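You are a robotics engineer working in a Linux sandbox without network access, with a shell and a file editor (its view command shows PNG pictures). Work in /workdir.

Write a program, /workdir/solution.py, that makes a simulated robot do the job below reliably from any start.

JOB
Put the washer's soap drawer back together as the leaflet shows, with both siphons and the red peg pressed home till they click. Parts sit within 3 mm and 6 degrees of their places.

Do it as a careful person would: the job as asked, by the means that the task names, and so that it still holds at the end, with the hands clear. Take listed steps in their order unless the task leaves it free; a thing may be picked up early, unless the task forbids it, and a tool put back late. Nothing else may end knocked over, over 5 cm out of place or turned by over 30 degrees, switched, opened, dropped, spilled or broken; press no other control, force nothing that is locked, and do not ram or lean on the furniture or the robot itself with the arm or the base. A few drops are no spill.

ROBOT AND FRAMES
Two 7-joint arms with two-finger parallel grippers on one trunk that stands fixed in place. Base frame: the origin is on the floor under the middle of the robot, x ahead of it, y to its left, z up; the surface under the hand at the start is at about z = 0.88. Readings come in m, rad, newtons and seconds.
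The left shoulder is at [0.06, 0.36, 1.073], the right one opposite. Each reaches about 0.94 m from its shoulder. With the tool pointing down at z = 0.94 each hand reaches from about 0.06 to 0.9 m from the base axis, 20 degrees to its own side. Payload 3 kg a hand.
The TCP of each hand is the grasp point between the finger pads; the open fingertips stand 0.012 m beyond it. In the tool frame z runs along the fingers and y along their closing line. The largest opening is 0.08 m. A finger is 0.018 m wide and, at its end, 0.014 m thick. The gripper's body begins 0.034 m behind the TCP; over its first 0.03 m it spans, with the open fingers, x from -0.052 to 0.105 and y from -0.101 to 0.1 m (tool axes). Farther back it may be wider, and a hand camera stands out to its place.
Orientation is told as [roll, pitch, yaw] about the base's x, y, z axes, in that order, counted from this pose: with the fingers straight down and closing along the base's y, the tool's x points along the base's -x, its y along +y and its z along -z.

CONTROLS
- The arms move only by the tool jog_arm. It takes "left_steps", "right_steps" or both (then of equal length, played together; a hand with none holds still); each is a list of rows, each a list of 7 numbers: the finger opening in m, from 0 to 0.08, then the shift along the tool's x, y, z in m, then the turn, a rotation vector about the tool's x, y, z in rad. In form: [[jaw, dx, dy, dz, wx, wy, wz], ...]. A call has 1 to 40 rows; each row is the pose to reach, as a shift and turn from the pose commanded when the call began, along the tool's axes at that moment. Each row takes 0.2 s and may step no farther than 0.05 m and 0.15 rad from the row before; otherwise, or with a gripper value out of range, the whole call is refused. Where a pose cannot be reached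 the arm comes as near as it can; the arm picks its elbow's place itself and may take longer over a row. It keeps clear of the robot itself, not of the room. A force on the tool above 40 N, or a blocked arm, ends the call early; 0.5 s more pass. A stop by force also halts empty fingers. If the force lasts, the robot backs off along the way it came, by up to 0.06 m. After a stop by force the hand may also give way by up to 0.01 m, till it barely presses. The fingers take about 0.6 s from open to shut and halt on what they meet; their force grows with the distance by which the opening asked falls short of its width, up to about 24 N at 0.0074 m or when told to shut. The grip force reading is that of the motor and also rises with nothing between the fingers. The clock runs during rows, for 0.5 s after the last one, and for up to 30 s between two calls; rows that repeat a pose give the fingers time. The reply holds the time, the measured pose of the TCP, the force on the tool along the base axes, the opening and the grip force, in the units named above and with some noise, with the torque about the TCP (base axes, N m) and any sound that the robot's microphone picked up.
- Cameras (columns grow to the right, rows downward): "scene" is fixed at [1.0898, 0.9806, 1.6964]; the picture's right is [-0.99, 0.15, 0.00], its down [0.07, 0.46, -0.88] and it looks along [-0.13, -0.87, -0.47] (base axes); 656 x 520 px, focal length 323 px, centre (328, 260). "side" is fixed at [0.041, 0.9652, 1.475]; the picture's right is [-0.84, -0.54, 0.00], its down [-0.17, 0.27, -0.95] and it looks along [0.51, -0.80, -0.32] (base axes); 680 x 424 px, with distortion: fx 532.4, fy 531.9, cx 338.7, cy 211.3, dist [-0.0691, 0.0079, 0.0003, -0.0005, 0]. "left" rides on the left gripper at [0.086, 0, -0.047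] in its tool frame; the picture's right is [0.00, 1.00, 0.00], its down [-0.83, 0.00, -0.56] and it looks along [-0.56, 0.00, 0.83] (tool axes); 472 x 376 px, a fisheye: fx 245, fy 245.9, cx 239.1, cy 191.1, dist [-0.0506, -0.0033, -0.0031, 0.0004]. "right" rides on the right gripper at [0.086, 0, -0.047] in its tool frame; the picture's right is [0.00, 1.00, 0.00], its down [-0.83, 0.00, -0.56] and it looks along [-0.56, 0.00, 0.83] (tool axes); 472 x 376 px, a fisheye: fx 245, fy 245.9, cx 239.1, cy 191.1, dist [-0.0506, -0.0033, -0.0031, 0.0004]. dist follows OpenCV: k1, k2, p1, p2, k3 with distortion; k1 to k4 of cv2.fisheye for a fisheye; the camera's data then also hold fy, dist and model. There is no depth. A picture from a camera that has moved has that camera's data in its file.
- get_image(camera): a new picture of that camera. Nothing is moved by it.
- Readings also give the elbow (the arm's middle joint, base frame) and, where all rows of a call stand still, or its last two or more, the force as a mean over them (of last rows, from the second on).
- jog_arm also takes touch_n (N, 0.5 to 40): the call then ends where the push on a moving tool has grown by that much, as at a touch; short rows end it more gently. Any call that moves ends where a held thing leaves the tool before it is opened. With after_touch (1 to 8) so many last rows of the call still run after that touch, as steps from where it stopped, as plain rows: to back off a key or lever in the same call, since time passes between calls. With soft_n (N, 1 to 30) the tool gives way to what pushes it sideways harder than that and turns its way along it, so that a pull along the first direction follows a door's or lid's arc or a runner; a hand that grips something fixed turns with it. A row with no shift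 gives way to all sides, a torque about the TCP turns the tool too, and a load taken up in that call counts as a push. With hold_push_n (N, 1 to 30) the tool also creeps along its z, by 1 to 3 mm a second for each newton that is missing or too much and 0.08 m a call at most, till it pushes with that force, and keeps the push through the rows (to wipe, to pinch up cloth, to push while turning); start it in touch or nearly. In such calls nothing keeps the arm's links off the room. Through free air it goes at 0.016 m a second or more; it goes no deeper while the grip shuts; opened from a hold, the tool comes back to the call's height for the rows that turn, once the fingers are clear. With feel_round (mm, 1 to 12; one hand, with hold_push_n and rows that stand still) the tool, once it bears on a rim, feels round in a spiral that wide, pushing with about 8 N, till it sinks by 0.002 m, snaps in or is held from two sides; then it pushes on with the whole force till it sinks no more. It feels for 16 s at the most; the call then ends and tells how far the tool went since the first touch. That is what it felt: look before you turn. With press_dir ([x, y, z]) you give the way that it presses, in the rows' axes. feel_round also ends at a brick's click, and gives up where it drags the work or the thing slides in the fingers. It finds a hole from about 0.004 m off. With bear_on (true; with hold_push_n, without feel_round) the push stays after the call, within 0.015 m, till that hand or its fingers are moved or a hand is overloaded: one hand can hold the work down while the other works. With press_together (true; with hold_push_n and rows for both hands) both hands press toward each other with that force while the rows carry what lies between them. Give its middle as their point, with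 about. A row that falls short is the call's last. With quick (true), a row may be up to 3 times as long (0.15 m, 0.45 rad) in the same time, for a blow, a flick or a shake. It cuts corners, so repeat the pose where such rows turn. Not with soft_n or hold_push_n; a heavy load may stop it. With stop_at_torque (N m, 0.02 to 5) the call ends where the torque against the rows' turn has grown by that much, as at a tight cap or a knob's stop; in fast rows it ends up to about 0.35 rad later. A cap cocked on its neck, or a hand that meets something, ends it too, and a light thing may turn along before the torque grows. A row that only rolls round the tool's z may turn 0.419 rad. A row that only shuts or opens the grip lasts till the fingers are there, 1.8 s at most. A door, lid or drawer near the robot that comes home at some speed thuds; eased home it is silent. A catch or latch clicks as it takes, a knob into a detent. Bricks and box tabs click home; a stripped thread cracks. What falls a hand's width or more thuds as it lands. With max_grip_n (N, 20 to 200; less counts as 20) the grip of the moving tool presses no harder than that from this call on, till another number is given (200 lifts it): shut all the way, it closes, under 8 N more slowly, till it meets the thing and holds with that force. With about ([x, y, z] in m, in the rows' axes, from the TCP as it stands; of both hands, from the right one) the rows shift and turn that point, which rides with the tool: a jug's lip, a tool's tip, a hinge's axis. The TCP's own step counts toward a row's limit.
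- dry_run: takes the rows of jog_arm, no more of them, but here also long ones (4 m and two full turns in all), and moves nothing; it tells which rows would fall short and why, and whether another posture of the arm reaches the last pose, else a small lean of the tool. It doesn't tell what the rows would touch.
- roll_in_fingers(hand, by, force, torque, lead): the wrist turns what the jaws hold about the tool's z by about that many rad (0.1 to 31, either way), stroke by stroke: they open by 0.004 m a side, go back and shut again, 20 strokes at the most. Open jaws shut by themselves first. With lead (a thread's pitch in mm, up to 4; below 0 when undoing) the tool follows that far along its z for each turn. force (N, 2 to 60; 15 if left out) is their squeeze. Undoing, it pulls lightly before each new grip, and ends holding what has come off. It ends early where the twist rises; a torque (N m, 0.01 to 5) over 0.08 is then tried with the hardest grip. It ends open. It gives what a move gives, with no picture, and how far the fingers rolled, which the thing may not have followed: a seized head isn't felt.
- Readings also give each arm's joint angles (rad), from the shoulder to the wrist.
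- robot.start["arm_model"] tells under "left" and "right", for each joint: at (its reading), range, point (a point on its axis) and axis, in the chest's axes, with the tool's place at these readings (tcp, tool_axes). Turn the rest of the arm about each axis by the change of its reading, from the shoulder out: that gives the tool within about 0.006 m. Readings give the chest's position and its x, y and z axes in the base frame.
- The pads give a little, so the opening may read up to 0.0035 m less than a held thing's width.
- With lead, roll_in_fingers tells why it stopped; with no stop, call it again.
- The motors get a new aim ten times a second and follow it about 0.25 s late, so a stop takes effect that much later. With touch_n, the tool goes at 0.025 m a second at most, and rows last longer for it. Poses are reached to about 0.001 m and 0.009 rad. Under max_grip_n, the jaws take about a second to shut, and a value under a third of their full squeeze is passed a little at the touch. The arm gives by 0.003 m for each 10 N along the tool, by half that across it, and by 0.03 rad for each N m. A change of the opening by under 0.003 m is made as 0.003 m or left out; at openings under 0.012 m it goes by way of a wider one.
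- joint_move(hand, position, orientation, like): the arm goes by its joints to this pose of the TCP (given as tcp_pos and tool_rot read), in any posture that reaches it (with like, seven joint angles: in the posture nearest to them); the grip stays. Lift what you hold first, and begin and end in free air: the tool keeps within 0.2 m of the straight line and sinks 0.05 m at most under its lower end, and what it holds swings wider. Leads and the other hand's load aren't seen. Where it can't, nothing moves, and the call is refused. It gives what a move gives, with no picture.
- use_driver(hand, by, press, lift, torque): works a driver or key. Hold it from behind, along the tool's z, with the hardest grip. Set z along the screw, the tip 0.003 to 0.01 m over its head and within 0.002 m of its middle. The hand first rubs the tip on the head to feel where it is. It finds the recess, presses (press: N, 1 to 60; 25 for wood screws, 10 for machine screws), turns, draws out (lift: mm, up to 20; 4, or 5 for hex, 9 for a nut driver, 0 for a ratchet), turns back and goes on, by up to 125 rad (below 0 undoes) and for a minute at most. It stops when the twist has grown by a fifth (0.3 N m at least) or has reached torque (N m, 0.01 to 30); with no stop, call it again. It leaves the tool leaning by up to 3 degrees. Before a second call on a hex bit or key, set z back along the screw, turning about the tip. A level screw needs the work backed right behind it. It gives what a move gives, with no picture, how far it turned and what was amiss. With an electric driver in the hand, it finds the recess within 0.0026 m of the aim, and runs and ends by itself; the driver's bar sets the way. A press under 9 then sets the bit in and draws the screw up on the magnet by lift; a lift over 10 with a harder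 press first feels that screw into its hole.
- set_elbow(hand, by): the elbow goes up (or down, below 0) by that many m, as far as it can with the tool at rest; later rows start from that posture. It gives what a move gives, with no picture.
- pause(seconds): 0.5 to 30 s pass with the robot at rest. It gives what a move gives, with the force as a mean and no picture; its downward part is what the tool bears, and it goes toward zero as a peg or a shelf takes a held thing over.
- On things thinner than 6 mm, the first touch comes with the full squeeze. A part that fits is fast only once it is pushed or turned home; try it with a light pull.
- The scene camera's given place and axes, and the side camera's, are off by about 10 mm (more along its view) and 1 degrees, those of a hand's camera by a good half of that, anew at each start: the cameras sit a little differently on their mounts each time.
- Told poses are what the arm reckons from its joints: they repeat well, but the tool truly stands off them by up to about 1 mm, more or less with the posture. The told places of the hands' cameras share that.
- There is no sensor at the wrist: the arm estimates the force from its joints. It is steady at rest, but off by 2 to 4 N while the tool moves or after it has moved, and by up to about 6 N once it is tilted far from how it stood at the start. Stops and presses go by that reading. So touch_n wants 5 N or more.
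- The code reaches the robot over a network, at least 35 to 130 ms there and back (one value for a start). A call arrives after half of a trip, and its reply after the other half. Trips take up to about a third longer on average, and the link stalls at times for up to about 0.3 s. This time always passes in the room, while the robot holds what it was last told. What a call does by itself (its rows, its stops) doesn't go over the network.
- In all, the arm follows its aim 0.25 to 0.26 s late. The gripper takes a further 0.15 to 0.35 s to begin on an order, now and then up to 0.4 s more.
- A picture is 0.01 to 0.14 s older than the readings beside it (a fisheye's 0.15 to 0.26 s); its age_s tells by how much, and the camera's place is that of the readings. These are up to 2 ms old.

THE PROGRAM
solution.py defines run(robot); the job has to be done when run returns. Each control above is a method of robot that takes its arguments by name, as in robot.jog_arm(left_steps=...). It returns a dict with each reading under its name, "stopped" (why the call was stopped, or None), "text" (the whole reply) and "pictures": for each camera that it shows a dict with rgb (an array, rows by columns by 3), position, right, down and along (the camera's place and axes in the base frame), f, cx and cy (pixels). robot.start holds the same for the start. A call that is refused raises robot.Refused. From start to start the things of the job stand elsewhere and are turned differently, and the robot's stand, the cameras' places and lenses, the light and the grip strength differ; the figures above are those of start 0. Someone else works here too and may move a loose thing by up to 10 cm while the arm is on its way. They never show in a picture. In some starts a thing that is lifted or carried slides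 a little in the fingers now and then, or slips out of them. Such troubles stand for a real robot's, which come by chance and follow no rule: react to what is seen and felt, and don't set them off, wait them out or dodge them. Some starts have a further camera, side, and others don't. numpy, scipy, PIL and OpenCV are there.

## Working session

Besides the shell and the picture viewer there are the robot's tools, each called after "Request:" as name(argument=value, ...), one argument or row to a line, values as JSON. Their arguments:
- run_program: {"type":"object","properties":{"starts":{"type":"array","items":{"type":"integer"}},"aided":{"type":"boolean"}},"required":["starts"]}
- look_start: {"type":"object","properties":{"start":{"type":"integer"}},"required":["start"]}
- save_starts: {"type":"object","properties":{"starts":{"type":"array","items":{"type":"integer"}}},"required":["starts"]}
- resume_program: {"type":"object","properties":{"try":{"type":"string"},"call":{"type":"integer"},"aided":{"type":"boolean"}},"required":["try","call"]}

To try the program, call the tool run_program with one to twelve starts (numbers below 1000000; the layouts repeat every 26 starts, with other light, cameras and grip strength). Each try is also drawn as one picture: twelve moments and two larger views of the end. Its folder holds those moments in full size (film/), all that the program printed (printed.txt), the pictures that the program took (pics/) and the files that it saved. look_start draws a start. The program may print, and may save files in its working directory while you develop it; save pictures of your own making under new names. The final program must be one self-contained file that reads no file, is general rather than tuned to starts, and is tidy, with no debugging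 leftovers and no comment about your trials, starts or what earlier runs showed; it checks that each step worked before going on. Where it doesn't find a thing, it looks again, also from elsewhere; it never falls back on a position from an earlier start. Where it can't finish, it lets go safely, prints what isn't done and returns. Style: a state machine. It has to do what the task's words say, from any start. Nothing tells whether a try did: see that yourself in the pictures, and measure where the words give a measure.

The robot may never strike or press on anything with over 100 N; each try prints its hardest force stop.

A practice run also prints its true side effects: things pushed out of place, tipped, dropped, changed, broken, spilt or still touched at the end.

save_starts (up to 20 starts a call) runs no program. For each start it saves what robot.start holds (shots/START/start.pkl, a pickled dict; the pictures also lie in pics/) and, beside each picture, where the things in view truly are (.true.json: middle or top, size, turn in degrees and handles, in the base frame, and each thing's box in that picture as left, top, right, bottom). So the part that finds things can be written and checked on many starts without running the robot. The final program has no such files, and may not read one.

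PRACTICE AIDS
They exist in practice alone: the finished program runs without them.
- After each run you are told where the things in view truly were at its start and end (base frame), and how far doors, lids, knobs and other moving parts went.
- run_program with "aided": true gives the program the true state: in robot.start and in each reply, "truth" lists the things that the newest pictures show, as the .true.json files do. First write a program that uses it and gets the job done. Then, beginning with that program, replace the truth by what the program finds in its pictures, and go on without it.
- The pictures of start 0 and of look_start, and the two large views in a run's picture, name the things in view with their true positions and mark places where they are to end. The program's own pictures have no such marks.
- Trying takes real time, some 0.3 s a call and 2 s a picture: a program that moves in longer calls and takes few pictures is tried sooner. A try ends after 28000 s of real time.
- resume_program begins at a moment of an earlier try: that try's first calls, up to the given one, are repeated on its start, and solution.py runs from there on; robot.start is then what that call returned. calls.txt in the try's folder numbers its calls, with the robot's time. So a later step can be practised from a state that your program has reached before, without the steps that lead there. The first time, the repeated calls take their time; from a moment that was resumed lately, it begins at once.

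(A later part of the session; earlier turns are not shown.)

```bash
cd /workdir && cat src/c_view.py src/d_find.py
```

```text
# ---------------------------------------------------------------------------
# Pictures, and fitting shapes to their edges
# ---------------------------------------------------------------------------

def within(value, low, high, soft):
    return np.clip(np.minimum(value - low, high - value) / soft + 0.5, 0, 1)


# Hue from and to (degrees), and the least saturation.
HUES = {"pink": (-55, -6, 0.2), "red": (-5, 15, 0.48), "yellow": (41, 66, 0.5), "green": (72, 135, 0.28),
        "teal": (155, 199, 0.28), "blue": (206, 238, 0.28), "purple": (250, 290, 0.25)}


def colour_match(rgb, colour, on_drawer):
    """How well each pixel shows the colour, from 0 to 1. In front of the drawer, grey has to be darker to count."""
    hue, saturation, value = np.moveaxis(cv2.cvtColor(rgb / np.float32(255), cv2.COLOR_RGB2HSV), -1, 0)
    if colour in HUES:
        low, high, least = HUES[colour]
        least = least * np.clip((1.15 - value) / 0.4, 0.5, 1)
        return within((hue + 60) % 360 - 60, low, high, 4) * within(saturation, least, 2, 0.1) * (value > 0.02)
    warmth = (rgb[..., 0] - rgb[..., 2]) / (rgb.max(-1) + 1)
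    plain = within(saturation + 0.3 * value, -1, 0.41, 0.08)
    if colour == "grey":
        return plain * within(value, 0.13, np.where(on_drawer, 0.3, 0.72), 0.06) * within(warmth, -0.15, 1, 0.06)
    dark = within(value, -1, np.where(on_drawer, 0.22, 0.32), 0.06) * within(saturation * value, -1, 0.08, 0.02)
    return np.maximum(dark, plain * within(value, 0, 0.6, 0.1) * within(warmth, -0.25, 0.1, 0.06) * ~on_drawer)


class View:
    """A picture of a hand's camera. frame is the camera's pose, hides is what may stand in its way."""

    def __init__(self, picture, hand):
        self.hand = hand
        self.rgb = np.asarray(picture["rgb"])
        self.smooth = cv2.GaussianBlur(self.rgb.astype(np.float32), (0, 0), 0.6)
        self.focal = np.array([picture["f"], picture.get("fy", picture["f"])])
        self.centre = np.array([picture["cx"], picture["cy"]])
        self.bend = np.array(picture.get("dist", np.zeros(4)), float)[:4]
        u, _, vt = np.linalg.svd(np.array([picture["right"], picture["down"], picture["along"]], float).T)
        self.told = pose(picture["position"], u @ vt)
        self.frame = self.told
        self.hides = Boxes.join([])
        self._white, self._on_drawer, self._on_wood, self._tints = None, None, None, {}

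    @property
    def eye(self):
        return self.frame[:3, 3]

    def _bent(self, angle):
        square = angle * angle
        return angle * (1 + square * np.polyval(self.bend[::-1], square))

    def pixels(self, points):
        local = (points - self.eye) @ self.frame[:3, :3]
        off = size(local[..., :2])[..., None] + 1e-12
        angle = np.minimum(np.arctan2(off, local[..., 2:]), 1.4)
        return self.centre + self.focal * self._bent(angle) * local[..., :2] / off

    def rays(self, pixels):
        flat = (pixels - self.centre) / self.focal
        off = size(flat)[..., None] + 1e-12
        angle = off.copy()
        for _ in range(8):
            angle += off - self._bent(angle)
        return np.concatenate([np.sin(angle) * flat / off, np.cos(angle)], -1) @ self.frame[:3, :3].T

    def inside(self, pixels):
        limit = np.array(self.rgb.shape[1::-1]) - 4
        return np.all((pixels > 3) & (pixels < limit), -1) & (size((pixels - self.centre) / self.focal) < 0.96)

    def clear(self, points, others=None):
        """Whether neither the robot nor those other boxes stand between the camera and each point."""
        rays = self.eye - points
        return Boxes.join([self.hides, others]).depth(points, unit(rays)) > size(rays)

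    def sample(self, image, pixels):
        pixels = pixels.astype(np.float32)
        return cv2.remap(image, pixels[..., 0], pixels[..., 1], cv2.INTER_LINEAR, borderMode=cv2.BORDER_REPLICATE)

    def set_backdrop(self, white, drawer, foreign):
        """Notes the camera's colour cast, and which pixels show the drawer and which the bare bench."""
        rows, columns = self.rgb.shape[:2]
        pixels = np.mgrid[1.5:rows:4, 1.5:columns:4][::-1].transpose(1, 2, 0)
        rays = self.rays(pixels).reshape(-1, 3)
        on_drawer = np.isfinite(BODY.solid.grown(2 * MM).at(drawer).depth(self.eye, rays))
        on_wood = (np.isfinite(TABLE.at(drawer).depth(self.eye, rays)) & self.inside(pixels).ravel()
                   & np.isinf(Boxes.join([self.hides, foreign]).depth(self.eye, rays)))
        self._on_drawer, self._on_wood = [cv2.resize(np.uint8(mask).reshape(pixels.shape[:2]), (columns, rows)) > 0
                                          for mask in (on_drawer, on_wood)]
        self._white, self._tints = np.float32(white), {}

    def tint(self, colour):
        """How well each pixel shows that colour. Grey and black away from the wood tell nothing: 0.5."""
        if colour not in self._tints:
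            match = colour_match(self.smooth / self._white, colour, self._on_drawer)
            self._tints[colour] = np.float32(match if colour in HUES else np.where(self._on_wood, match, np.minimum(match, 0.5)))
        return self._tints[colour]


class Edges:
    """The points of a shape's edges that a view shows, and where the picture has them."""

    def __init__(self, view, shape, t, reach, others=None, colour=None, creases=True):
        self.view = view
        toward = unit(spot(inverse(t), view.eye) - shape.points)
        a, b = np.sum(toward * shape.face_a, 1), np.sum(toward * shape.face_b, 1)
        outline = a * b < 0
        pick = np.nonzero(outline | (shape.sharp & (np.minimum(a, b) > 0) & creases))[0]
        pick = pick[np.abs(np.sum(toward[pick] * shape.along[pick], 1)) < 0.97]
        pick = pick[view.inside(view.pixels(apply(t, shape.points[pick])))]
        pick = pick[np.isinf(shape.core.depth(shape.points[pick], toward[pick]))]
        pick = pick[view.clear(apply(t, shape.points[pick] + toward[pick] * MM), others)]
        outward = unit(shape.face_a[pick] + shape.face_b[pick])
        if not creases:
            free = np.isinf(shape.core.depth(shape.points[pick] + outward * MM, -toward[pick]))
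            pick, outward = pick[free], outward[free]
        self.index, self.points = pick, shape.points[pick]
        self.normal, self.found, self.weight = np.zeros((len(pick), 2)), np.zeros((len(pick), 2)), np.zeros(len(pick))
        if len(pick):
            pixels = view.pixels(apply(t, self.points))
            along = unit(view.pixels(apply(t, self.points + 0.1 * MM * shape.along[pick])) - pixels)
            self.normal = along[:, ::-1] * (-1, 1)
            out = view.pixels(apply(t, self.points + 0.1 * MM * outward)) - pixels
            self.normal *= np.where(np.sum(out * self.normal, 1) < 0, -1, 1)[:, None]
            self._search(pixels, along, reach, colour, outline[pick] & (not creases))

    def _search(self, pixels, along, reach, colour, bordering):
        steps = np.arange(-reach - 2, reach + 2.01, 0.25)
        line = pixels[:, None] + steps[:, None] * self.normal[:, None]
        profile = sum(self.view.sample(self.view.smooth, line + k * along[:, None]) for k in (-1, 0, 1)) / 3
        slope = size(profile[:, 4:] - profile[:, :-4])[:, 5:-5]
        steps, middle = steps[8:-8], slope[:, 1:-1]
        score = middle * (middle >= slope[:, :-2]) * (middle > slope[:, 2:]) * np.exp(-0.5 * (steps / reach) ** 2)
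        if colour:
            tint = self.view.sample(self.view.tint(colour), line)
            step = np.clip((tint[:, :-16] - tint[:, 16:] - 0.1) / 0.4, 0, 1)
            score *= np.where(bordering[:, None], step, 1)
        rows, best = np.arange(len(pixels)), score.argmax(1)
        before, peak, after = slope[rows, best], slope[rows, best + 1], slope[rows, best + 2]
        offset = steps[best] + 0.25 * np.clip(0.5 * (before - after) / (before - 2 * peak + after - 1e-9), -1, 1)
        self.found = pixels + offset[:, None] * self.normal
        self.weight = np.clip((score[rows, best] - 4) / 10, 0, 1)

    def misses(self, t):
        return np.sum((self.view.pixels(apply(t, self.points)) - self.found) * self.normal, -1)

    def system(self, t, tolerance):
        """Normal equations for a small shift and turn of t along its own axes."""
        miss = self.misses(t)
        slopes = (self.misses(t @ nudge(np.eye(6) * 1e-5)) - miss) / 1e-5
        weight = self.weight / (1 + (miss / tolerance) ** 2) ** 2 / EDGE_NOISE ** 2
        return (slopes * weight) @ slopes.T, (slopes * weight) @ miss


EDGE_NOISE = 0.8


class Fit:
    """A shape's pose, fitted to the edges in some views, starting from and held near a guess.

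    The spread tells how far the pose may differ from the guess: six numbers along and about the axes of
    the frame `about` (the shape's own if not given); play adds to it in the shape's own frame.
    support is the share of edge points that agree.
    """

    def __init__(self, views, shape, guess, spread, about=None, reaches=(4, 2.5, 1.5, 1.5), start=None, play=(0,) * 6, **how):
        link = np.eye(4) if about is None else inverse(guess) @ about
        carry = np.zeros((6, 6))
        carry[:3, :3] = carry[3:, 3:] = link[:3, :3]
        carry[:3, 3:] = np.cross(link[:3, 3], link[:3, :3].T).T
        prior = np.linalg.inv(carry @ np.diag(np.square(spread)) @ carry.T + np.diag(np.square(play)))
        self.pose = guess if start is None else start
        for reach in reaches:
            self.edges = [Edges(view, shape, self.pose, reach, **how) for view in views]
            for _ in range(3):
                systems = [e.system(self.pose, max(0.6, reach * 0.6)) for e in self.edges]
                self.knowledge = sum((s[0] for s in systems), np.zeros((6, 6)))
                pull = sum(s[1] for s in systems) + prior @ difference(guess, self.pose)
                self.pose = self.pose @ nudge(-np.linalg.solve(self.knowledge + prior, pull))
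        agree = np.concatenate([(np.abs(e.misses(self.pose)) < 0.9) * (e.weight > 0.3) for e in self.edges] + [[]])
        self.count = len(agree)
        self.support = agree.sum() / max(self.count, 1)



# ---------------------------------------------------------------------------
# Finding the drawer, and the cameras' places on the hands
# ---------------------------------------------------------------------------

def drawer_guesses(view):
    """Places where the picture, laid flat at the height of the rim, shows a pale box with wood all round."""
    cell = 5 * MM
    x, y = np.meshgrid(np.arange(0.2, 1.15, cell), np.arange(-0.75, 0.75, cell))
    points = np.stack([x, y, np.full_like(x, BOARD_TOP + RIM * MM)], -1)
    pixels = view.pixels(points)
    seen = (view.inside(pixels) & view.clear(points.reshape(-1, 3)).reshape(x.shape)).astype(np.float32)
    red, _, blue = np.moveaxis(view.sample(view.smooth, pixels), -1, 0)
    warmth = (red - blue) / (red + blue + 1)
    wood = np.median(warmth[(seen > 0) & (x < 0.8)])
    warmth = np.where(red + blue > 70, np.abs(warmth - wood + 0.2), 0.1).clip(0, 0.2).astype(np.float32)

    def mean(mask):
        mask = (mask / mask.sum()).astype(np.float32)
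        share = cv2.filter2D(seen, -1, mask)
        return np.where(share > 0.5, cv2.filter2D(warmth * seen, -1, mask) / (share + 1e-6), np.nan)

    across = np.arange(-36, 37) * cell / MM
    yaws, scores = np.arange(0, 180, 5) * DEG, []
    for yaw in yaws:
        u = across * math.cos(yaw) + across[:, None] * math.sin(yaw)
        v = across[:, None] * math.cos(yaw) - across * math.sin(yaw)
        beyond = np.maximum(np.abs(u) - 113, np.abs(v) - 63)
        sides = [mean((beyond > 0) & (beyond < 50) & side) for side in (u > 113, u < -113, v > 63, v < -63)]
        scores.append(np.min(sides, 0) + np.mean(sides, 0) - 3 * mean(beyond < 0))
    scores, guesses = np.nan_to_num(np.array(scores), nan=-1), []
    for _ in range(3):
        k, *best = np.unravel_index(scores.argmax(), scores.shape)
        place = np.array([x[tuple(best)], y[tuple(best)], BOARD_TOP])
        guesses += [pose(place, turn(EZ * (yaws[k] + flip))) for flip in (0, math.pi)]
        scores[:, np.hypot(x - place[0], y - place[1]) < 0.05] = -1
    return guesses


def fit_drawer(view, guess, doubts):
    """The best fit of the drawer in one picture, from starting points ever farther from the guess."""
    spread = (0.02, 0.02, 0.01, 0.015, 0.015, 0.1)
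    fits = [Fit([view], BODY, guess, spread, reaches=(5, 3, 2, 1.5))]
    for doubt in doubts:
        if max(fit.support for fit in fits) < 0.8:
            fits += [Fit([view], BODY, guess @ pose((x, y, 0)), spread, reaches=(6, 4, 3, 2, 1.5))
                     for x, y in itertools.product((-doubt, 0, doubt), repeat=2) if x or y]
    return max(fits, key=lambda fit: fit.support)


def find_drawer(views):
    """The drawer's fit in each of the pictures, where all of them together show it best."""
    best = max((fit_drawer(view, guess, [9 * MM]) for view in views for guess in drawer_guesses(view)),
               key=lambda fit: fit.support)
    ways = [[fit_drawer(view, guess, [6 * MM, 14 * MM]) for view in views] for guess in (best.pose, best.pose @ ABOUT_TURN)]
    return max(ways, key=lambda fits: sum(fit.support for fit in fits))


class Calibration:
    """The drawer's pose and each camera's place on its hand, from all pictures of the drawer so far."""

    ARM_ERROR = np.array([0.5 * MM] * 3 + [0.0015] * 3)
    SPREAD = np.concatenate([[0.05, 0.05, 0.3 * MM, 0.001, 0.001, 0.3]] + [[0.004, 0.004, 0.008] + [0.01] * 3] * 2)

    def __init__(self, guess):
        self.level = pose([*guess[:2, 3], BOARD_TOP], axes_from(EZ, guess[:3, 0]))
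        self.values, self.sights = np.zeros(18), []

    def _poses(self, values):
        drawer, *mounts = nudge(values.reshape(3, 6))
        return self.level @ drawer, dict(zip(HANDS, mounts))

    @property
    def drawer(self):
        return self._poses(self.values)[0]

    @property
    def mounts(self):
        return self._poses(self.values)[1]

    def add(self, view, fit):
        doubt = np.linalg.inv(fit.knowledge + np.eye(6)) + np.diag(self.ARM_ERROR ** 2)
        self.sights.append((view.hand, view.told, inverse(view.frame) @ fit.pose, np.linalg.cholesky(np.linalg.inv(doubt)).T))
        self.values = least_squares(self._misses, self.values, loss="soft_l1", f_scale=3, x_scale=self.SPREAD).x

    def _misses(self, values):
        drawer, mounts = self._poses(values)
        return np.concatenate([values / self.SPREAD] + [weight @ difference(told @ mounts[hand] @ seen, drawer)
                                                        for hand, told, seen, weight in self.sights])


def white_of(view, drawer):
    """The camera's colour cast, from how it shows the white drawer."""
    points = np.random.default_rng(0).uniform((-0.1, -0.05, 0.045), (0.1, 0.05, 0.046), (400, 3))
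    colours = view.sample(view.smooth, view.pixels(apply(drawer, points))[None])[0] + 1
    colours = colours[np.argsort(colours.max(1))[40:240]]
    return np.median(colours / colours.mean(1, keepdims=True), 0)


def fit_leaflet(views, drawer, others):
    """The leaflet's pose, from the outline of its face."""
    guess = drawer @ LEAFLET_GUESS
    fits = [Fit(views, LEAFLET_SHEET, guess @ LEAFLET_FACE, (0.03, 0.03, 0.001, 0.002, 0.002, 0.08), about=guess,
                start=guess @ nudge((x, y, 0, 0, 0, yaw)) @ LEAFLET_FACE, reaches=(10, 6, 3, 2), others=others)
            for x, y, yaw in itertools.product((-0.012, 0.012), (-0.012, 0, 0.012), (-0.04, 0.04))]
    best = max(fits, key=lambda fit: fit.support)
    return best.pose @ inverse(LEAFLET_FACE), best.support


# ---------------------------------------------------------------------------
# Finding a part by its colour and outline
# ---------------------------------------------------------------------------

def coloured_spots(views, kind, drawer, others, count):
    """Points over the bench at which all the views that can see them show the part's colour."""
    rng = np.random.default_rng(0)
    points = [np.zeros((0, 3))]
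    for view in views:
        pixels = np.argwhere(view.tint(kind.colour) > 0.6)[:, ::-1].astype(float)
        pixels = rng.permutation(pixels[view.inside(pixels)])[:3000]
        rays = view.rays(pixels)
        heights = BOARD_TOP + rng.uniform(-8, 60, len(rays)) * MM
        some = view.eye + rays * ((heights - view.eye[2]) / np.minimum(rays[:, 2], -0.05))[:, None]
        some = some[WORKPLACE.at(drawer).distance(some)[:, 0] < 0]
        points.append(some[view.clear(some, others)][:400])
    points = np.concatenate(points)
    if not len(points):
        return []
    shown, hidden = np.zeros(len(points)), np.zeros(len(points))
    for view in views:
        pixels = view.pixels(points)
        seen = view.inside(pixels) & view.clear(points, others)
        tint = view.sample(view.tint(kind.colour), pixels[None])[0]
        shown, hidden = shown + seen * tint, hidden + seen * (1 - tint)
    merit, spots = (shown / (shown + hidden + 1)) ** 4, []
    best = np.argsort(-merit)[:1200]
    points, merit = points[best], merit[best]
    apartness = size(points[:, None] - points) / kind.shape.radius
    while len(spots) < count and merit.max() > 0.02:
        group = apartness[np.argmax(merit * np.sqrt((apartness < 0.8) @ merit))] < 0.8
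        spots.append(np.average(points[group], 0, merit[group]))
        merit[group | (size(points - spots[-1]) < kind.shape.radius)] = 0
    return spots


def telling_views(views, point, others, count):
    """The views that show the surroundings of a point from nearest and from the most different sides."""
    around = point + np.random.default_rng(0).normal(size=(30, 3)) * 8 * MM
    around[:, 2] = np.maximum(around[:, 2], point[2])
    worth = np.array([np.mean(view.inside(view.pixels(around)) & view.clear(around, others))
                      / max(size(view.eye - point), 0.12) for view in views])
    ways, chosen = unit(np.array([view.eye for view in views]) - point), []
    while len(chosen) < count and worth.max() > 0.2:
        k = worth.argmax()
        chosen.append(views[k])
        worth *= np.clip(size(ways - ways[k]) / 0.6, 0.3, 1)
        worth[k] = 0
    return chosen


class Silhouette:
    """Rays of some views round a point, each marked by whether it shows the part's colour."""

    def __init__(self, views, kind, point, others, count=350):
        rng = np.random.default_rng(0)
        self.kind, rows = kind, [(np.zeros((0, 3)),) * 2 + (np.zeros(0),) * 3]
        for view in views:
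            tint = view.tint(kind.colour)
            scale = view.focal[0] * kind.shape.radius / size(view.eye - point)
            pixels = view.pixels(point) + rng.uniform(-1.7, 1.7, (8000, 2)) * scale
            pixels = pixels[view.inside(pixels)]
            if len(pixels) < count:
                continue
            near = view.sample(cv2.blur(tint, (int(scale / 3) | 1,) * 2), pixels[None])[0]
            chance = 0.12 + np.minimum(near * 4, 1)
            chance *= min(count / chance.sum(), 1)
            pick = rng.random(len(pixels)) < chance
            rays = view.rays(pixels[pick])
            rows.append((np.tile(view.eye, (len(rays), 1)), rays, view.sample(tint, pixels[None, pick])[0], 1 / chance[pick],
                         Boxes.join([view.hides, others]).depth(view.eye, rays)))
        self.origins, self.rays, self.tints, self.weights, self.free = map(np.concatenate, zip(*rows))

    def _hits(self, poses):
        free = np.minimum(self.free, self.kind.shiny.at(poses).depth(self.origins, self.rays) - MM)
        return self.kind.shape.solid.at(poses).depth(self.origins, self.rays) < free

    def score(self, poses):
        return self._hits(poses) @ (self.weights * (2 * self.tints - 1))

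    def share(self, t):
        """How much of the part's image at that pose has its colour."""
        weights = self._hits(t) * self.weights
        return weights @ self.tints / (weights.sum() + 20)


def likely_poses(silhouette, kind, point):
    """Poses round a point that match the silhouette: the best ones, and the best turned over in every way."""
    rng = np.random.default_rng(0)
    centred = pose(-kind.shape.middle)

    def improved(poses, spread, tries):
        steps = rng.normal(size=(len(poses), tries, 6)) * spread * np.array([kind.shape.radius] * 3 + [0.8] * 3)
        steps[:, ::2, 3:] = 0
        steps[:, 0] = 0
        trials = poses[:, None] @ nudge(steps)
        scores = silhouette.score(trials @ centred)
        return trials[np.arange(len(poses)), scores.argmax(1)], scores.max(1)

    def quarters(turns):
        return turn(np.array(turns) * math.pi / 2)

    lying = quarters([(0, 0, 0), (2, 0, 0), (0, 1, 0), (0, -1, 0), (1, 0, 0), (-1, 0, 0)])[:3 if kind.round else 6]
    axes = (spins(24)[:, None, :3, :3] @ lying).reshape(-1, 3, 3)
    poses = pose(point, np.concatenate([axes, Rotation.random(60 if kind.round else 150, random_state=rng).as_matrix()]))
    scores = silhouette.score(poses @ centred)
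    for count, spread in ((24, 0.2), (16, 0.16), (10, 0.13), (6, 0.1), (4, 0.08), (3, 0.06), (3, 0.05)):
        poses, scores = improved(poses[unlike(poses, scores, kind, count)], spread, 200 // count)
    over = quarters([(2, 0, 0)] if kind.round else [(1, 0, 0), (2, 0, 0), (3, 0, 0), (0, 2, 0), (0, 0, 2)])
    poses = np.concatenate([poses, poses[scores.argmax()] @ pose(axes=over)])
    for spread in (0.1, 0.07, 0.05, 0.035, 0.025, 0.02):
        poses, scores = improved(poses, spread, 25)
    return list(poses[unlike(poses, scores, kind, 5)] @ centred)


def apart(a, b, kind):
    """The distance and the angle between poses of a part, its symmetry aside."""
    distance = size(spot(a, kind.shape.middle) - spot(b, kind.shape.middle))
    if kind.round:
        return distance, np.arccos(np.clip(np.sum(a[..., :3, 2] * b[..., :3, 2], -1), -1, 1))
    return distance, size(difference(a[..., None, :, :], b[..., None, :, :] @ kind.spins)[..., 3:]).min(-1)


def levelled(t, kind):
    """The same pose, but a round part spun so that its y is level."""
    return pose(t[:3, 3], axes_from(t[:3, 2], EZ + 0.01 * EX)) if kind.round else t


def settled(t, kind, bench):
    """A resting part's pose, raised out of the bench where the fit has sunk it in."""
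    points = apply(inverse(bench) @ t, kind.shape.points)
    sunk = -BENCH.distance(points).min()
    return raised(levelled(t, kind), np.clip(sunk - 0.2 * MM, 0, 3 * MM))


def unlike(poses, scores, kind, count):
    left, keep = np.argsort(-scores), []
    while len(left) and len(keep) < count:
        keep.append(left[0])
        left = left[apart(poses[left], poses[left[0]], kind)[1] > 0.45]
    return np.array(keep)


def fit_part(views, kind, guess, others, spread=(0.005,) * 3 + (0.12,) * 3, about=None, reach=5):
    """A part's fit near a guess: by all its edges at once, or by its outline first if that does better."""
    about = guess @ pose(kind.shape.middle) if about is None else about
    rough = Fit(views, kind.shape, guess, spread, about, reaches=(reach, reach * 0.6, 2.5), others=others,
                colour=kind.colour, creases=False)
    return max((Fit(views, kind.shape, guess, spread, about, reaches=(2, 1.5), others=others, start=start)
                for start in (rough.pose, guess)), key=lambda fit: fit.support)


def unrest(kind, poses, others):
    """How far a part at these poses is from resting on something without being sunk in it, from 0 to 1."""
    sunk = -kind.shape.core.at(poses).gap(others)
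    afloat = kind.shape.solid.at(poses).gap(others)
    return np.clip((np.maximum(sunk, afloat) - 2 * MM) / (8 * MM), 0, 1)


def search_part(views, kind, point, others, hints):
    """The best fit of a resting part near a point, with its merit (about 1.6 for a true one), or None."""
    views = telling_views(views, point, others, 4)
    if len(views) < 2:
        return None, 0
    silhouette = Silhouette(views, kind, point, others)
    guesses = likely_poses(silhouette, kind, point)
    guesses += [hint for hint in hints if size(spot(hint, kind.shape.middle) - point) < kind.shape.radius]
    fits = [fit_part(views, kind, guess, others) for guess in guesses]
    poses = np.array([fit.pose for fit in fits])
    scores = silhouette.score(poses)
    marks = np.array([fit.support * (fit.count > 20) for fit in fits]) - 0.6 * unrest(kind, poses, others)
    expected = sum(0.15 * (apart(poses, hint, kind)[0] < 4 * MM) * (apart(poses, hint, kind)[1] < 0.2) for hint in hints)
    k = np.argmax(scores / max(scores.max(), 1) + marks + expected + 0.06 * (poses[:, 2, 2] > 0.98))
    return fits[k], silhouette.share(poses[k]) + marks[k]


def bore_evidence(view, t, others):
    """Above 0 where the view bears out which end of a siphon is the open one, below 0 where it speaks against it."""
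    angles = np.arange(16) * math.pi / 8
    circle = np.stack([np.cos(angles), np.sin(angles), 0 * angles], 1)
    evidence = 0.0
    for end, z in ((1, 0), (-1, 39)):
        points = apply(t, (np.concatenate([circle * radius for radius in (1.5, 3.5, 7)]) + z * EZ) * MM)
        toward = view.eye - points.mean(0)
        pixels = -end * unit(toward) @ t[:3, 2] * view.focal[0] * 5 * MM / size(toward)
        if pixels > 1.5 and np.all(view.inside(view.pixels(points)) & view.clear(points + unit(toward) * 3 * MM, others)):
            light = view.sample(view.smooth, view.pixels(points)[None])[0].max(-1)
            share = np.percentile(light[:32], 25) / (np.median(light[32:]) + 1)
            evidence += end * pixels ** 2 * np.clip(0.72 - share, -0.25, 0.25)
    return evidence


def colour_share(view, kind, t, others):
    """How much of what the view would show of a part at that pose has its colour."""
    points = apply(t, kind.shape.filling)
    pixels = view.pixels(points)
    seen = view.inside(pixels) & view.clear(points, Boxes.join([others, kind.shiny.at(t)]))
    return (view.sample(view.tint(kind.colour), pixels[None])[0] @ seen + 2) / (seen.sum() + 3)
```

```bash
cd /workdir && cat src/e_arm.py dev/tail.py build.py dev/h_short.py dev/t_plan.py dev/par.sh; ls; ls dev runs 2>/dev/null | head -100
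```

```text
# ---------------------------------------------------------------------------
# The arms: kinematics and ways that keep clear of things
# ---------------------------------------------------------------------------

class Arm:
    """One arm's kinematics. Joint angles are (..., 7) arrays."""

    EASY = np.array([0.0, 0.2, 0.0, 1.7, 0.0, 1.2, -0.785])
    STRAIN = np.array([0.25, 0.25, 0.45, 0.15, 0.12, 0.15, 0.04])

    def __init__(self, start, hand):
        model = start["arm_model"][hand]
        chest = pose(start["chest position"], np.array(start["chest axes"]).T)
        self.at = np.array(model["at"])
        self.points = apply(chest, np.array(model["point"]))
        self.axes = unit(np.array(model["axis"])) @ chest[:3, :3].T
        x, _, z = np.array(model["tool_axes"])
        self.tool_at = chest @ pose(model["tcp"], axes_from(z, x))
        self.low, self.high = np.array(model["range"]).T + np.array([[0.06], [-0.06]])
        self.low[[1, 3]], self.high[[3, 5]] = (-1.0, 0.58), (2.75, 2.5)
        self.skew = np.cross(np.eye(3), self.axes[:, None])
        self.limbs = self._limbs()
        self._gather_postures()

    def _limbs(self):
        """Boxes round the upper arm, elbow, forearm and wrist, with the joint that moves each."""
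        shoulder, upper, elbow, wrist, flange = self.points[[1, 2, 3, 4, 6]]
        along = self.axes[4] * np.sign(self.axes[4] @ (wrist - elbow))
        up = -self.tool_at[:3, 2]
        limbs = [(2, upper, upper - shoulder, self.axes[3], [(-62, 62, -70, 70, -320, 40)]),
                 (3, elbow, along, self.axes[3], [(-140, 58, -115, 115, -58, 125)]),
                 (4, wrist, along, self.axes[5], [(-58, 58, -58, 70, -265, -140), (-40, 40, 35, 118, -200, 0), (-53, 53, 10, 131, -55, 53)]),
                 (5, wrist, up, self.axes[5], [(-50, 50, -58, 48, -52, 50), (44, 133, -52, 52, -52, 84)])]
        return [(joint, Boxes.spanning(spans).at(pose(origin, axes_from(z, np.cross(y, z)))))
                for joint, origin, z, y, spans in limbs]

    def _gather_postures(self):
        """A stock of postures over the bench, from which the search for joint angles begins."""
        rng = np.random.default_rng(0)
        q = self.EASY + rng.normal(size=(120000, 7)) * (0.7, 0.6, 0.6, 0.6, 1.2, 0.8, 2.0)
        q = q[np.all((q > self.low) & (q < self.high), 1)]
        tools = np.concatenate([self.tool(some) for some in np.array_split(q, 20)])
        keep = (tools[:, 0, 3] > 0.25) & (np.abs(tools[:, 2, 3] - 1.1) < 0.35) & (tools[:, 2, 2] < 0.6)
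        self.postures = q[keep]
        self.index = cKDTree(self._key(tools[keep]))

    @staticmethod
    def _key(tools):
        return np.concatenate([spot(tools, [0, 0, -0.2]), 0.25 * tools[:, :3, 2], 0.1 * tools[:, :3, 0]], 1)

    def chain(self, q):
        """How each link is displaced from where the model has it: (..., 7, 4, 4)."""
        angle = (q - self.at)[..., None, None]
        axes = np.eye(3) + np.sin(angle) * self.skew + (1 - np.cos(angle)) * (self.skew @ self.skew)
        links = pose(self.points - (axes @ self.points[..., None])[..., 0], axes)
        for k in range(1, 7):
            links[..., k, :, :] = links[..., k - 1, :, :] @ links[..., k, :, :]
        return links

    def tool(self, q):
        return self.chain(q)[..., 6, :, :] @ self.tool_at

    def boxes(self, q):
        links = self.chain(q)
        return Boxes.join([boxes.at(links[..., joint, :, :]) for joint, boxes in self.limbs])

    def strain(self, q):
        room = np.minimum(q - self.low, self.high - q)
        return (q - self.EASY) ** 2 @ self.STRAIN + np.sum(np.maximum(0.3 - room, 0) ** 2, -1) * 8

    def solve(self, goals, q, rounds=5, ease=None):
        """Joint angles for the goals (n, 4, 4) by least motion from q, and whether they get there.

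        With ease, the spare joint is used to take the strain off the posture.
        """
        q = np.array(q, float)
        for k in range(rounds + 1):
            links = self.chain(q)
            tools = links[:, 6] @ self.tool_at
            error = np.concatenate([goals[:, :3, 3] - tools[:, :3, 3],
                                    0.3 * turn_vector(goals[:, :3, :3] @ tools[:, :3, :3].transpose(0, 2, 1))], 1)
            if k == rounds:
                return q, size(error) < 0.5 * MM
            axes = (links[..., :3, :3] @ self.axes[..., None])[..., 0]
            points = (links[..., :3, :3] @ self.points[..., None])[..., 0] + links[..., :3, 3]
            slopes = np.concatenate([np.cross(axes, tools[:, None, :3, 3] - points), 0.3 * axes], 2)
            wish = np.zeros_like(q)
            if ease is not None and k < rounds - 3:
                wish = (ease * self.STRAIN * (self.EASY - q) + 0.7 * np.maximum(self.low + 0.3 - q, 0)
                        - 0.7 * np.maximum(q - self.high + 0.3, 0))
            square = slopes.transpose(0, 2, 1) @ slopes + (1e-5 + 0.02 * np.sum(error ** 2, 1))[:, None, None] * np.eye(6)
            rest = error - np.einsum("nij,ni->nj", slopes, wish)
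            step = wish + (slopes @ np.linalg.solve(square, rest[..., None]))[..., 0]
            q = np.clip(q + step / np.maximum(np.abs(step).max(1, keepdims=True) / 0.5, 1), self.low, self.high)

    def postures_for(self, goals, count):
        """Several postures for each goal, from relaxed to as they come: (n, count, 7), and which are valid."""
        seeds = self.postures[self.index.query(self._key(goals), range(1, count + 1))[1]]
        ease = np.tile(np.where(np.arange(count) < 2, 1.5, 0.05), len(goals))[:, None]
        q, ok = self.solve(np.repeat(goals, count, 0), seeds.reshape(-1, 7), 10, ease)
        return q.reshape(-1, count, 7), ok.reshape(-1, count)

    def follow(self, tools, q):
        """The postures that the arm takes along lines of poses (n, steps, 4, 4) from q, and which get through."""
        path, ok = [], np.ones(len(q), bool)
        for k in range(tools.shape[1]):
            q, there = self.solve(tools[:, k], q, 3)
            path.append(q)
            ok &= there
        return np.stack(path, 1), ok


class Space:
    """The room that one arm has among fixed boxes, with its hand as `boxes` (tool frame, with any load)."""

    LIMB_MARGIN = 6 * MM
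    LIMB_ROUNDING = 35 * MM
    TRAVEL_MARGIN = 10 * MM

    def __init__(self, arm, boxes, fixed):
        self.arm, self.boxes, self.fixed = arm, boxes, fixed

    def limb_gap(self, q):
        return self.arm.boxes(q).grown(-self.LIMB_ROUNDING).gap(self.fixed, 0.07) - self.LIMB_ROUNDING - self.LIMB_MARGIN

    def gap(self, q):
        return np.minimum(self.boxes.at(self.arm.tool(q)).gap(self.fixed), self.limb_gap(q))

    def _passable(self, a, b, ends):
        """Which straight ways from postures a to b (n, 7) are free; near the ends (posture, gap) less will do."""
        ok = np.ones(len(a), bool)
        count = int(np.max(np.abs(a - b) @ (0.8, 0.8, 0.5, 0.5, 0.25, 0.25, 0.12), initial=0) / 0.025) + 3
        shares = np.linspace(0, 1, count)
        coarse = np.gcd(np.arange(count) + 6, 12)
        for some in (shares[coarse == 12], shares[coarse == 4], shares[coarse % 4 > 0]):
            q = a[ok, None] + some[:, None] * (b - a)[ok, None]
            need = np.full(q.shape[:2], self.TRAVEL_MARGIN)
            for end, gap in ends:
                need = np.minimum(need, gap - 0.5 * MM + 0.02 * np.abs(q - end).max(-1))
            ok[ok] = np.all(self.gap(q) >= need, 1) if ok.any() else False
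        return ok

    def way(self, start, goal):
        """Postures that lead from start to goal without touching anything, or None."""
        ends = [(q, float(self.gap(q))) for q in (start, goal)]
        if self._passable(start[None], goal[None], ends)[0]:
            return [start, goal]
        rng = np.random.default_rng(1)
        trees = [[[start]], [[goal]]]
        for attempt in range(4):
            share = rng.uniform(-0.15, 1.15, (60, 1)).clip(0, 1)
            vias = start + share * (goal - start) + rng.normal(size=(60, 7)) * 0.15 * attempt
            lifted = self.arm.tool(vias)
            lifted[:, :3, 3] += rng.normal(size=(60, 3)) * 0.03 + rng.uniform(0.03, 0.25, (60, 1)) * EZ
            vias = self.arm.solve(lifted, vias.clip(self.arm.low, self.arm.high))[0]
            vias = vias[self.gap(vias) > self.TRAVEL_MARGIN]
            joined = []
            for tree in trees if len(vias) else []:
                tips = np.array([branch[-1] for branch in tree])
                nearest = (size(vias[:, None] - tips) + np.array([0.3 * len(b) for b in tree])).argmin(1)
                free = self._passable(tips[nearest], vias, ends)
                joined.append({k: tree[nearest[k]] + [vias[k]] for k in np.nonzero(free)[0]})
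                tree += joined[-1].values()
            ways = [joined[0][k] + joined[1][k][-2::-1] for k in joined[0] if k in joined[1]] if joined else []
            if ways:
                return min(ways, key=lambda way: size(np.diff(way, axis=0)).sum())
        return None


# ======================= development logging (not in the final file) =======================
import pickle, time, traceback
np.set_printoptions(precision=1, suppress=True, linewidth=200)
class _L:
    f=None; calls=0; pics=[]; truth={}; job=None; t0=0; ev=[]; hist=[]
def _log(*a):
    print(f'[{_L.calls}]',*a,file=_L.f); _L.f.flush()
def _d(a,b):
    d=difference(a,b); return f'{d[:3]*1e3} {d[3:]/DEG}'
def _note(r):
    t=r.get('truth')
    for x in (t if isinstance(t,list) else (t or {}).get('things',[])): 
        _L.truth.setdefault(x['name'],[]); _L.truth[x['name']]=[y for y in _L.truth[x['name']] if y['call']==_L.calls]+[dict(x,call=_L.calls)]
def _err(part):
    if part.pose is None: return 'none'
    ts=_L.truth.get('divider' if 'divider' in part.name else part.name)
    if not ts: return ''
    c=spot(part.pose,(part.shape.points.min(0)+part.shape.points.max(0))/2); t=min(ts,key=lambda t:size(c-t['centre']))
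    return f"err {(c-t['centre'])*1e3} tilt {math.acos(np.clip(part.pose[2,2],-1,1))/DEG:.0f}/{t['tilt']}"+('' if t['call']==_L.calls else ' (old)')
def _wrap(cls,name,after=None,before=None):
    f=getattr(cls,name)
    def g(self,*a,**k):
        t=time.process_time(); b=before(self,*a,**k) if before else None; r=f(self,*a,**k)
        if after: after(self,r,b,time.process_time()-t,*a,**k)
        return r
    g.__name__=name; setattr(cls,name,g)
class _Robot:
    def __init__(s,r): s._r=r; s.start=r.start; s.Refused=r.Refused; _note(r.start)
    def __getattr__(s,n):
        f=getattr(s._r,n)
        def g(**k):
            _L.calls+=1
            try: r=f(**k)
            except s.Refused as e: _log('REFUSED',n,str(e)[:200]); raise
            _note(r)
            extra={a:b for a,b in r.items() if not a.startswith(('left','right','chest')) and a not in('stopped','text','clock','pictures','truth')}
            if n=='jog_arm':
                h='left' if 'left_steps' in k else 'right'; rows=k[h+'_steps']
                _log('   jog',h[0],len(rows),np.array(rows[-1][:4])*1e3,{a:b for a,b in k.items() if 'steps' not in a} or '','F',np.array(r[h+'_contact_force']),'w%.1f g%.0f'%(r[h+'_gripper_width']*1e3,r[h+'_finger_force']),'z%.1f'%((r[h+'_tcp_pos'][2]-BOARD_TOP)*1e3),r['stopped'] or '',extra or '')
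            elif n!='get_image' and (r['stopped'] or extra): _log('  ',n,r['stopped'],extra)
            elif n=='joint_move':
                e=np.abs(np.array(r[k['hand']+'_joint angles'])-k['like']).max()
                if e>.15: _log('   joint_move posture off %.2f'%e)
            return r
        return g
def _ev(kind,part,views):
    _L.ev.append(dict(call=_L.calls,kind=kind,name=part.name,pose=part.pose,views=[(v.call,v.hand,v.frame) for v in views]))
def _pic(self,v,b,t,hand): v.call=_L.calls; _L.pics.append([v.call,v.hand,v.frame,v.told,v.hides.frames.astype(np.float32),v.hides.halves.astype(np.float32)]); v.rec=_L.pics[-1]
_wrap(Rig,'picture',_pic)
_wrap(Scene,'register',lambda s,r,b,t,v,d:v.rec.__setitem__(2,v.frame))
_wrap(Scene,'look',lambda s,v,b,t,h:_log('  look',h[0],'n%d s%.2f'%(v.drawer_fit.count,v.drawer_fit.support),'drift',_d(s.rig.told(h),s.rig.tool(h))))
_wrap(Scene,'search',lambda s,r,b,t,p:(_log('  search',p.name,'merit %.2f bore %.0f'%(r,p.bore),_err(p),'t%.0f'%t),_ev('search',p,s.views)))
_wrap(Scene,'confirm',lambda s,r,b,t,p,v:(_log('  confirm',r,_d(b,p.pose),'bore %.0f'%p.bore,_err(p)),_ev('confirm',p,[v])),lambda s,p,v:p.pose)
_wrap(Scene,'measure_hold',lambda s,r,b,t,p,v:(_log('  hold merit %.2f s%.2f'%(r,getattr(getattr(p,'last_fit',0),'support',0)),len(v),'shift',_d(np.eye(4),inverse(p.grasp.tools)@b),'bore %.0f'%p.bore,_err(p)),_ev('hold',p,v)),lambda s,p,v:p.grasp.tools)
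_wrap(Scene,'find_at_seat',lambda s,r,b,t,p:(_log('  seated',r,_d(s.goal(p),p.pose),_err(p)),_ev('seated',p,s.views)))
def _st(x): return f'{x.hand[0]} c{x.cost:.1f} lean{math.acos(min(1,1-lean(x.tool)))/DEG:.0f}'+(f' w{x.grasp.widths*1e3:.0f} at{x.grasp.tools[:3,3]*1e3}' if x.grasp is not None else '')
for _n in ('pick_plans','place_plans','press_plans','put_down_plans','watch_plans'):
    _wrap(Planner,_n,lambda s,r,b,t,p,_n=_n:_log('  '+_n,len(r),_st(r[0]) if r else '','t%.0f'%t))
_wrap(Mover,'go',lambda s,r,b,t,st,**k:(r is None or t>3 or r is not st[0]) and _log('  go',len(st),r and _st(r),'t%.0f'%t))
def _state(name):
    f=getattr(Job,name)
    def g(self):
        _log('STATE',name,self.part.name if self.part else '','clock %.0f cpu %.0f wall %.0f'%(self.rig.reply['clock'],time.process_time(),time.time()-_L.t0))
        _L.hist.append((_L.calls,name,self.part and self.part.name))
        S=self.scene; _L.snaps[_L.calls,name]=pickle.dumps(dict(parts=[(p.pose,p.bore,p.holder,p.grasp and (p.grasp.tools,p.grasp.widths,p.grasp.costs),p.clicked,p.done) for p in S.parts],part=self.part and S.parts.index(self.part),
            scene=(S.bench,S.drawer,S.leaflet,S.white),rig=(self.rig.order,self.rig.mount,self.rig.drift),reply={k:v for k,v in self.rig.reply.items() if k!='pictures'}))
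        try: return f(self)
        except Setback as e: _log('SETBACK',e); raise
    g.__name__=name; setattr(Job,name,g)
_L.snaps={}
for _n in STATES: _state(_n)
def run(robot):
    _L.f=open('log.txt','w'); _L.t0=time.time(); job=_L.job=Job(_Robot(robot))
    try: HOOK(job)
    except Exception: traceback.print_exc(limit=-3); _log(traceback.format_exc())
    v=_L.pics[0] if _L.pics else None
    pickle.dump(dict(ev=_L.ev,snaps=_L.snaps,hist=_L.hist,start={k:v for k,v in robot.start.items() if k!='pictures'},pics=_L.pics),open('log.pkl','wb'))
    print('calls',_L.calls,'pics',len(_L.pics),'clock %.0f cpu %.0f wall %.0f'%(job.rig.reply['clock'],time.process_time(),time.time()-_L.t0))
"""python build.py [final | hook file]"""
import glob,sys,re
src=''.join(open(f).read() for f in sorted(glob.glob('/workdir/src/*.py')))
if sys.argv[1:]!=['final']:
    job=src[src.index('class Job:'):]
    states=sorted(set(re.findall(r'self\.(\w+)\b(?!\()',job))&set(re.findall(r'def (\w+)\(self\):',job)))+['finish']
    hook=open(sys.argv[1]).read() if sys.argv[1:] else 'def HOOK(job): job.run()\n'
    src+=f'\nSTATES={states}\n'+open('/workdir/dev/tail.py').read()+hook
open('/workdir/solution.py','w').write(src); compile(src,'s','exec'); print(len(src.splitlines()),'lines')
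def HOOK(job):
    job.MOST_SETBACKS=4; job.run()
exec(open('data.py').read())
for n in map(int,sys.argv[1:]):
    rig,S,PL=offline(n); o=[]; T0=time.time()
    for p in S.parts:
        t0=time.time(); plans=PL.pick_plans(p); s=p.kind.colour[:3]+' '
        if not plans: s+=f'NOPICK'
        else:
            b=plans[0]; s+=f'{b.hand[0]}{b.cost:.1f}/{math.acos(1-lean(b.tool))/DEG:.0f}'; p.holder,p.grasp=b.hand,b.grasp
            for k in range(3*(b.grasp.costs<UNSURE)):
                pl=PL.place_plans(p)
                if pl: s+=f'>{math.acos(min(1,1-lean(pl[0].tool)))/DEG:.0f}'; break
                m=next(PL.pass_plans(p),None)
                if m is None: s+=' NOPASS'; break
                s+=f'~{m[0].tool[2,3]:.2f}'; p.holder,p.grasp=m[1].hand,m[1].grasp
            p.holder=None
        p.pose=S.goal(p); o.append(s+(f' t{time.time()-t0:.0f}' if time.time()-t0>8 else ''))
    print(n,' | '.join(o),f't{time.time()-T0:.0f}',flush=True)
export OMP_NUM_THREADS=1 OPENBLAS_NUM_THREADS=1; (python $1 1 10 15 16 19 21 22 > o1.txt 2>&1 & python $1 25 3 4 5 8 9 > o2.txt 2>&1; wait); cat o1.txt o2.txt | cut -c1-300
at.sh
build.py
dev
ed.py
lg.sh
pics
rect.py
runs
sheet.py
shots
solution.py
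src
start0
tab.py
v
dev:
big.py
cal.pkl
cal0.pkl
cal1.pkl
collect.py
data.py
diag.py
dr.py
fit0.py
fitbody.py
fitbody2.py
fitparts.py
found1.pkl
found10.pkl
found15.pkl
found16.pkl
found19.pkl
found21.pkl
found22.pkl
found25.pkl
found3.pkl
found4.pkl
found5.pkl
found8.pkl
found9.pkl
fp2.py
fp3.py
fp4.py
fp5.py
fw.py
h_short.py
he0.pkl
kin0.py
lay.py
leaf.py
lib0.py
maps.py
o1.txt
o2.txt
ov.py
par.sh
pegfit.py
ring.py
rv.py
s1.py
s2.py
seat.py
src_012
t_arm.py
t_body.py
t_cal.py
t_parts.py
t_plan.py
tail.py
z.py

runs:
002_start1
004_start0
005_start0
006_start0
007_start0
008_start0
009_start1
009_start21
010_start10
010_start15
010_start16
010_start19
010_start21
010_start22
010_start25
010_start3
010_start4
010_start5
010_start8
010_start9
011_start22
011_start5
012_start0
012_start10
012_start19
012_start22
012_start25
012_start5
```

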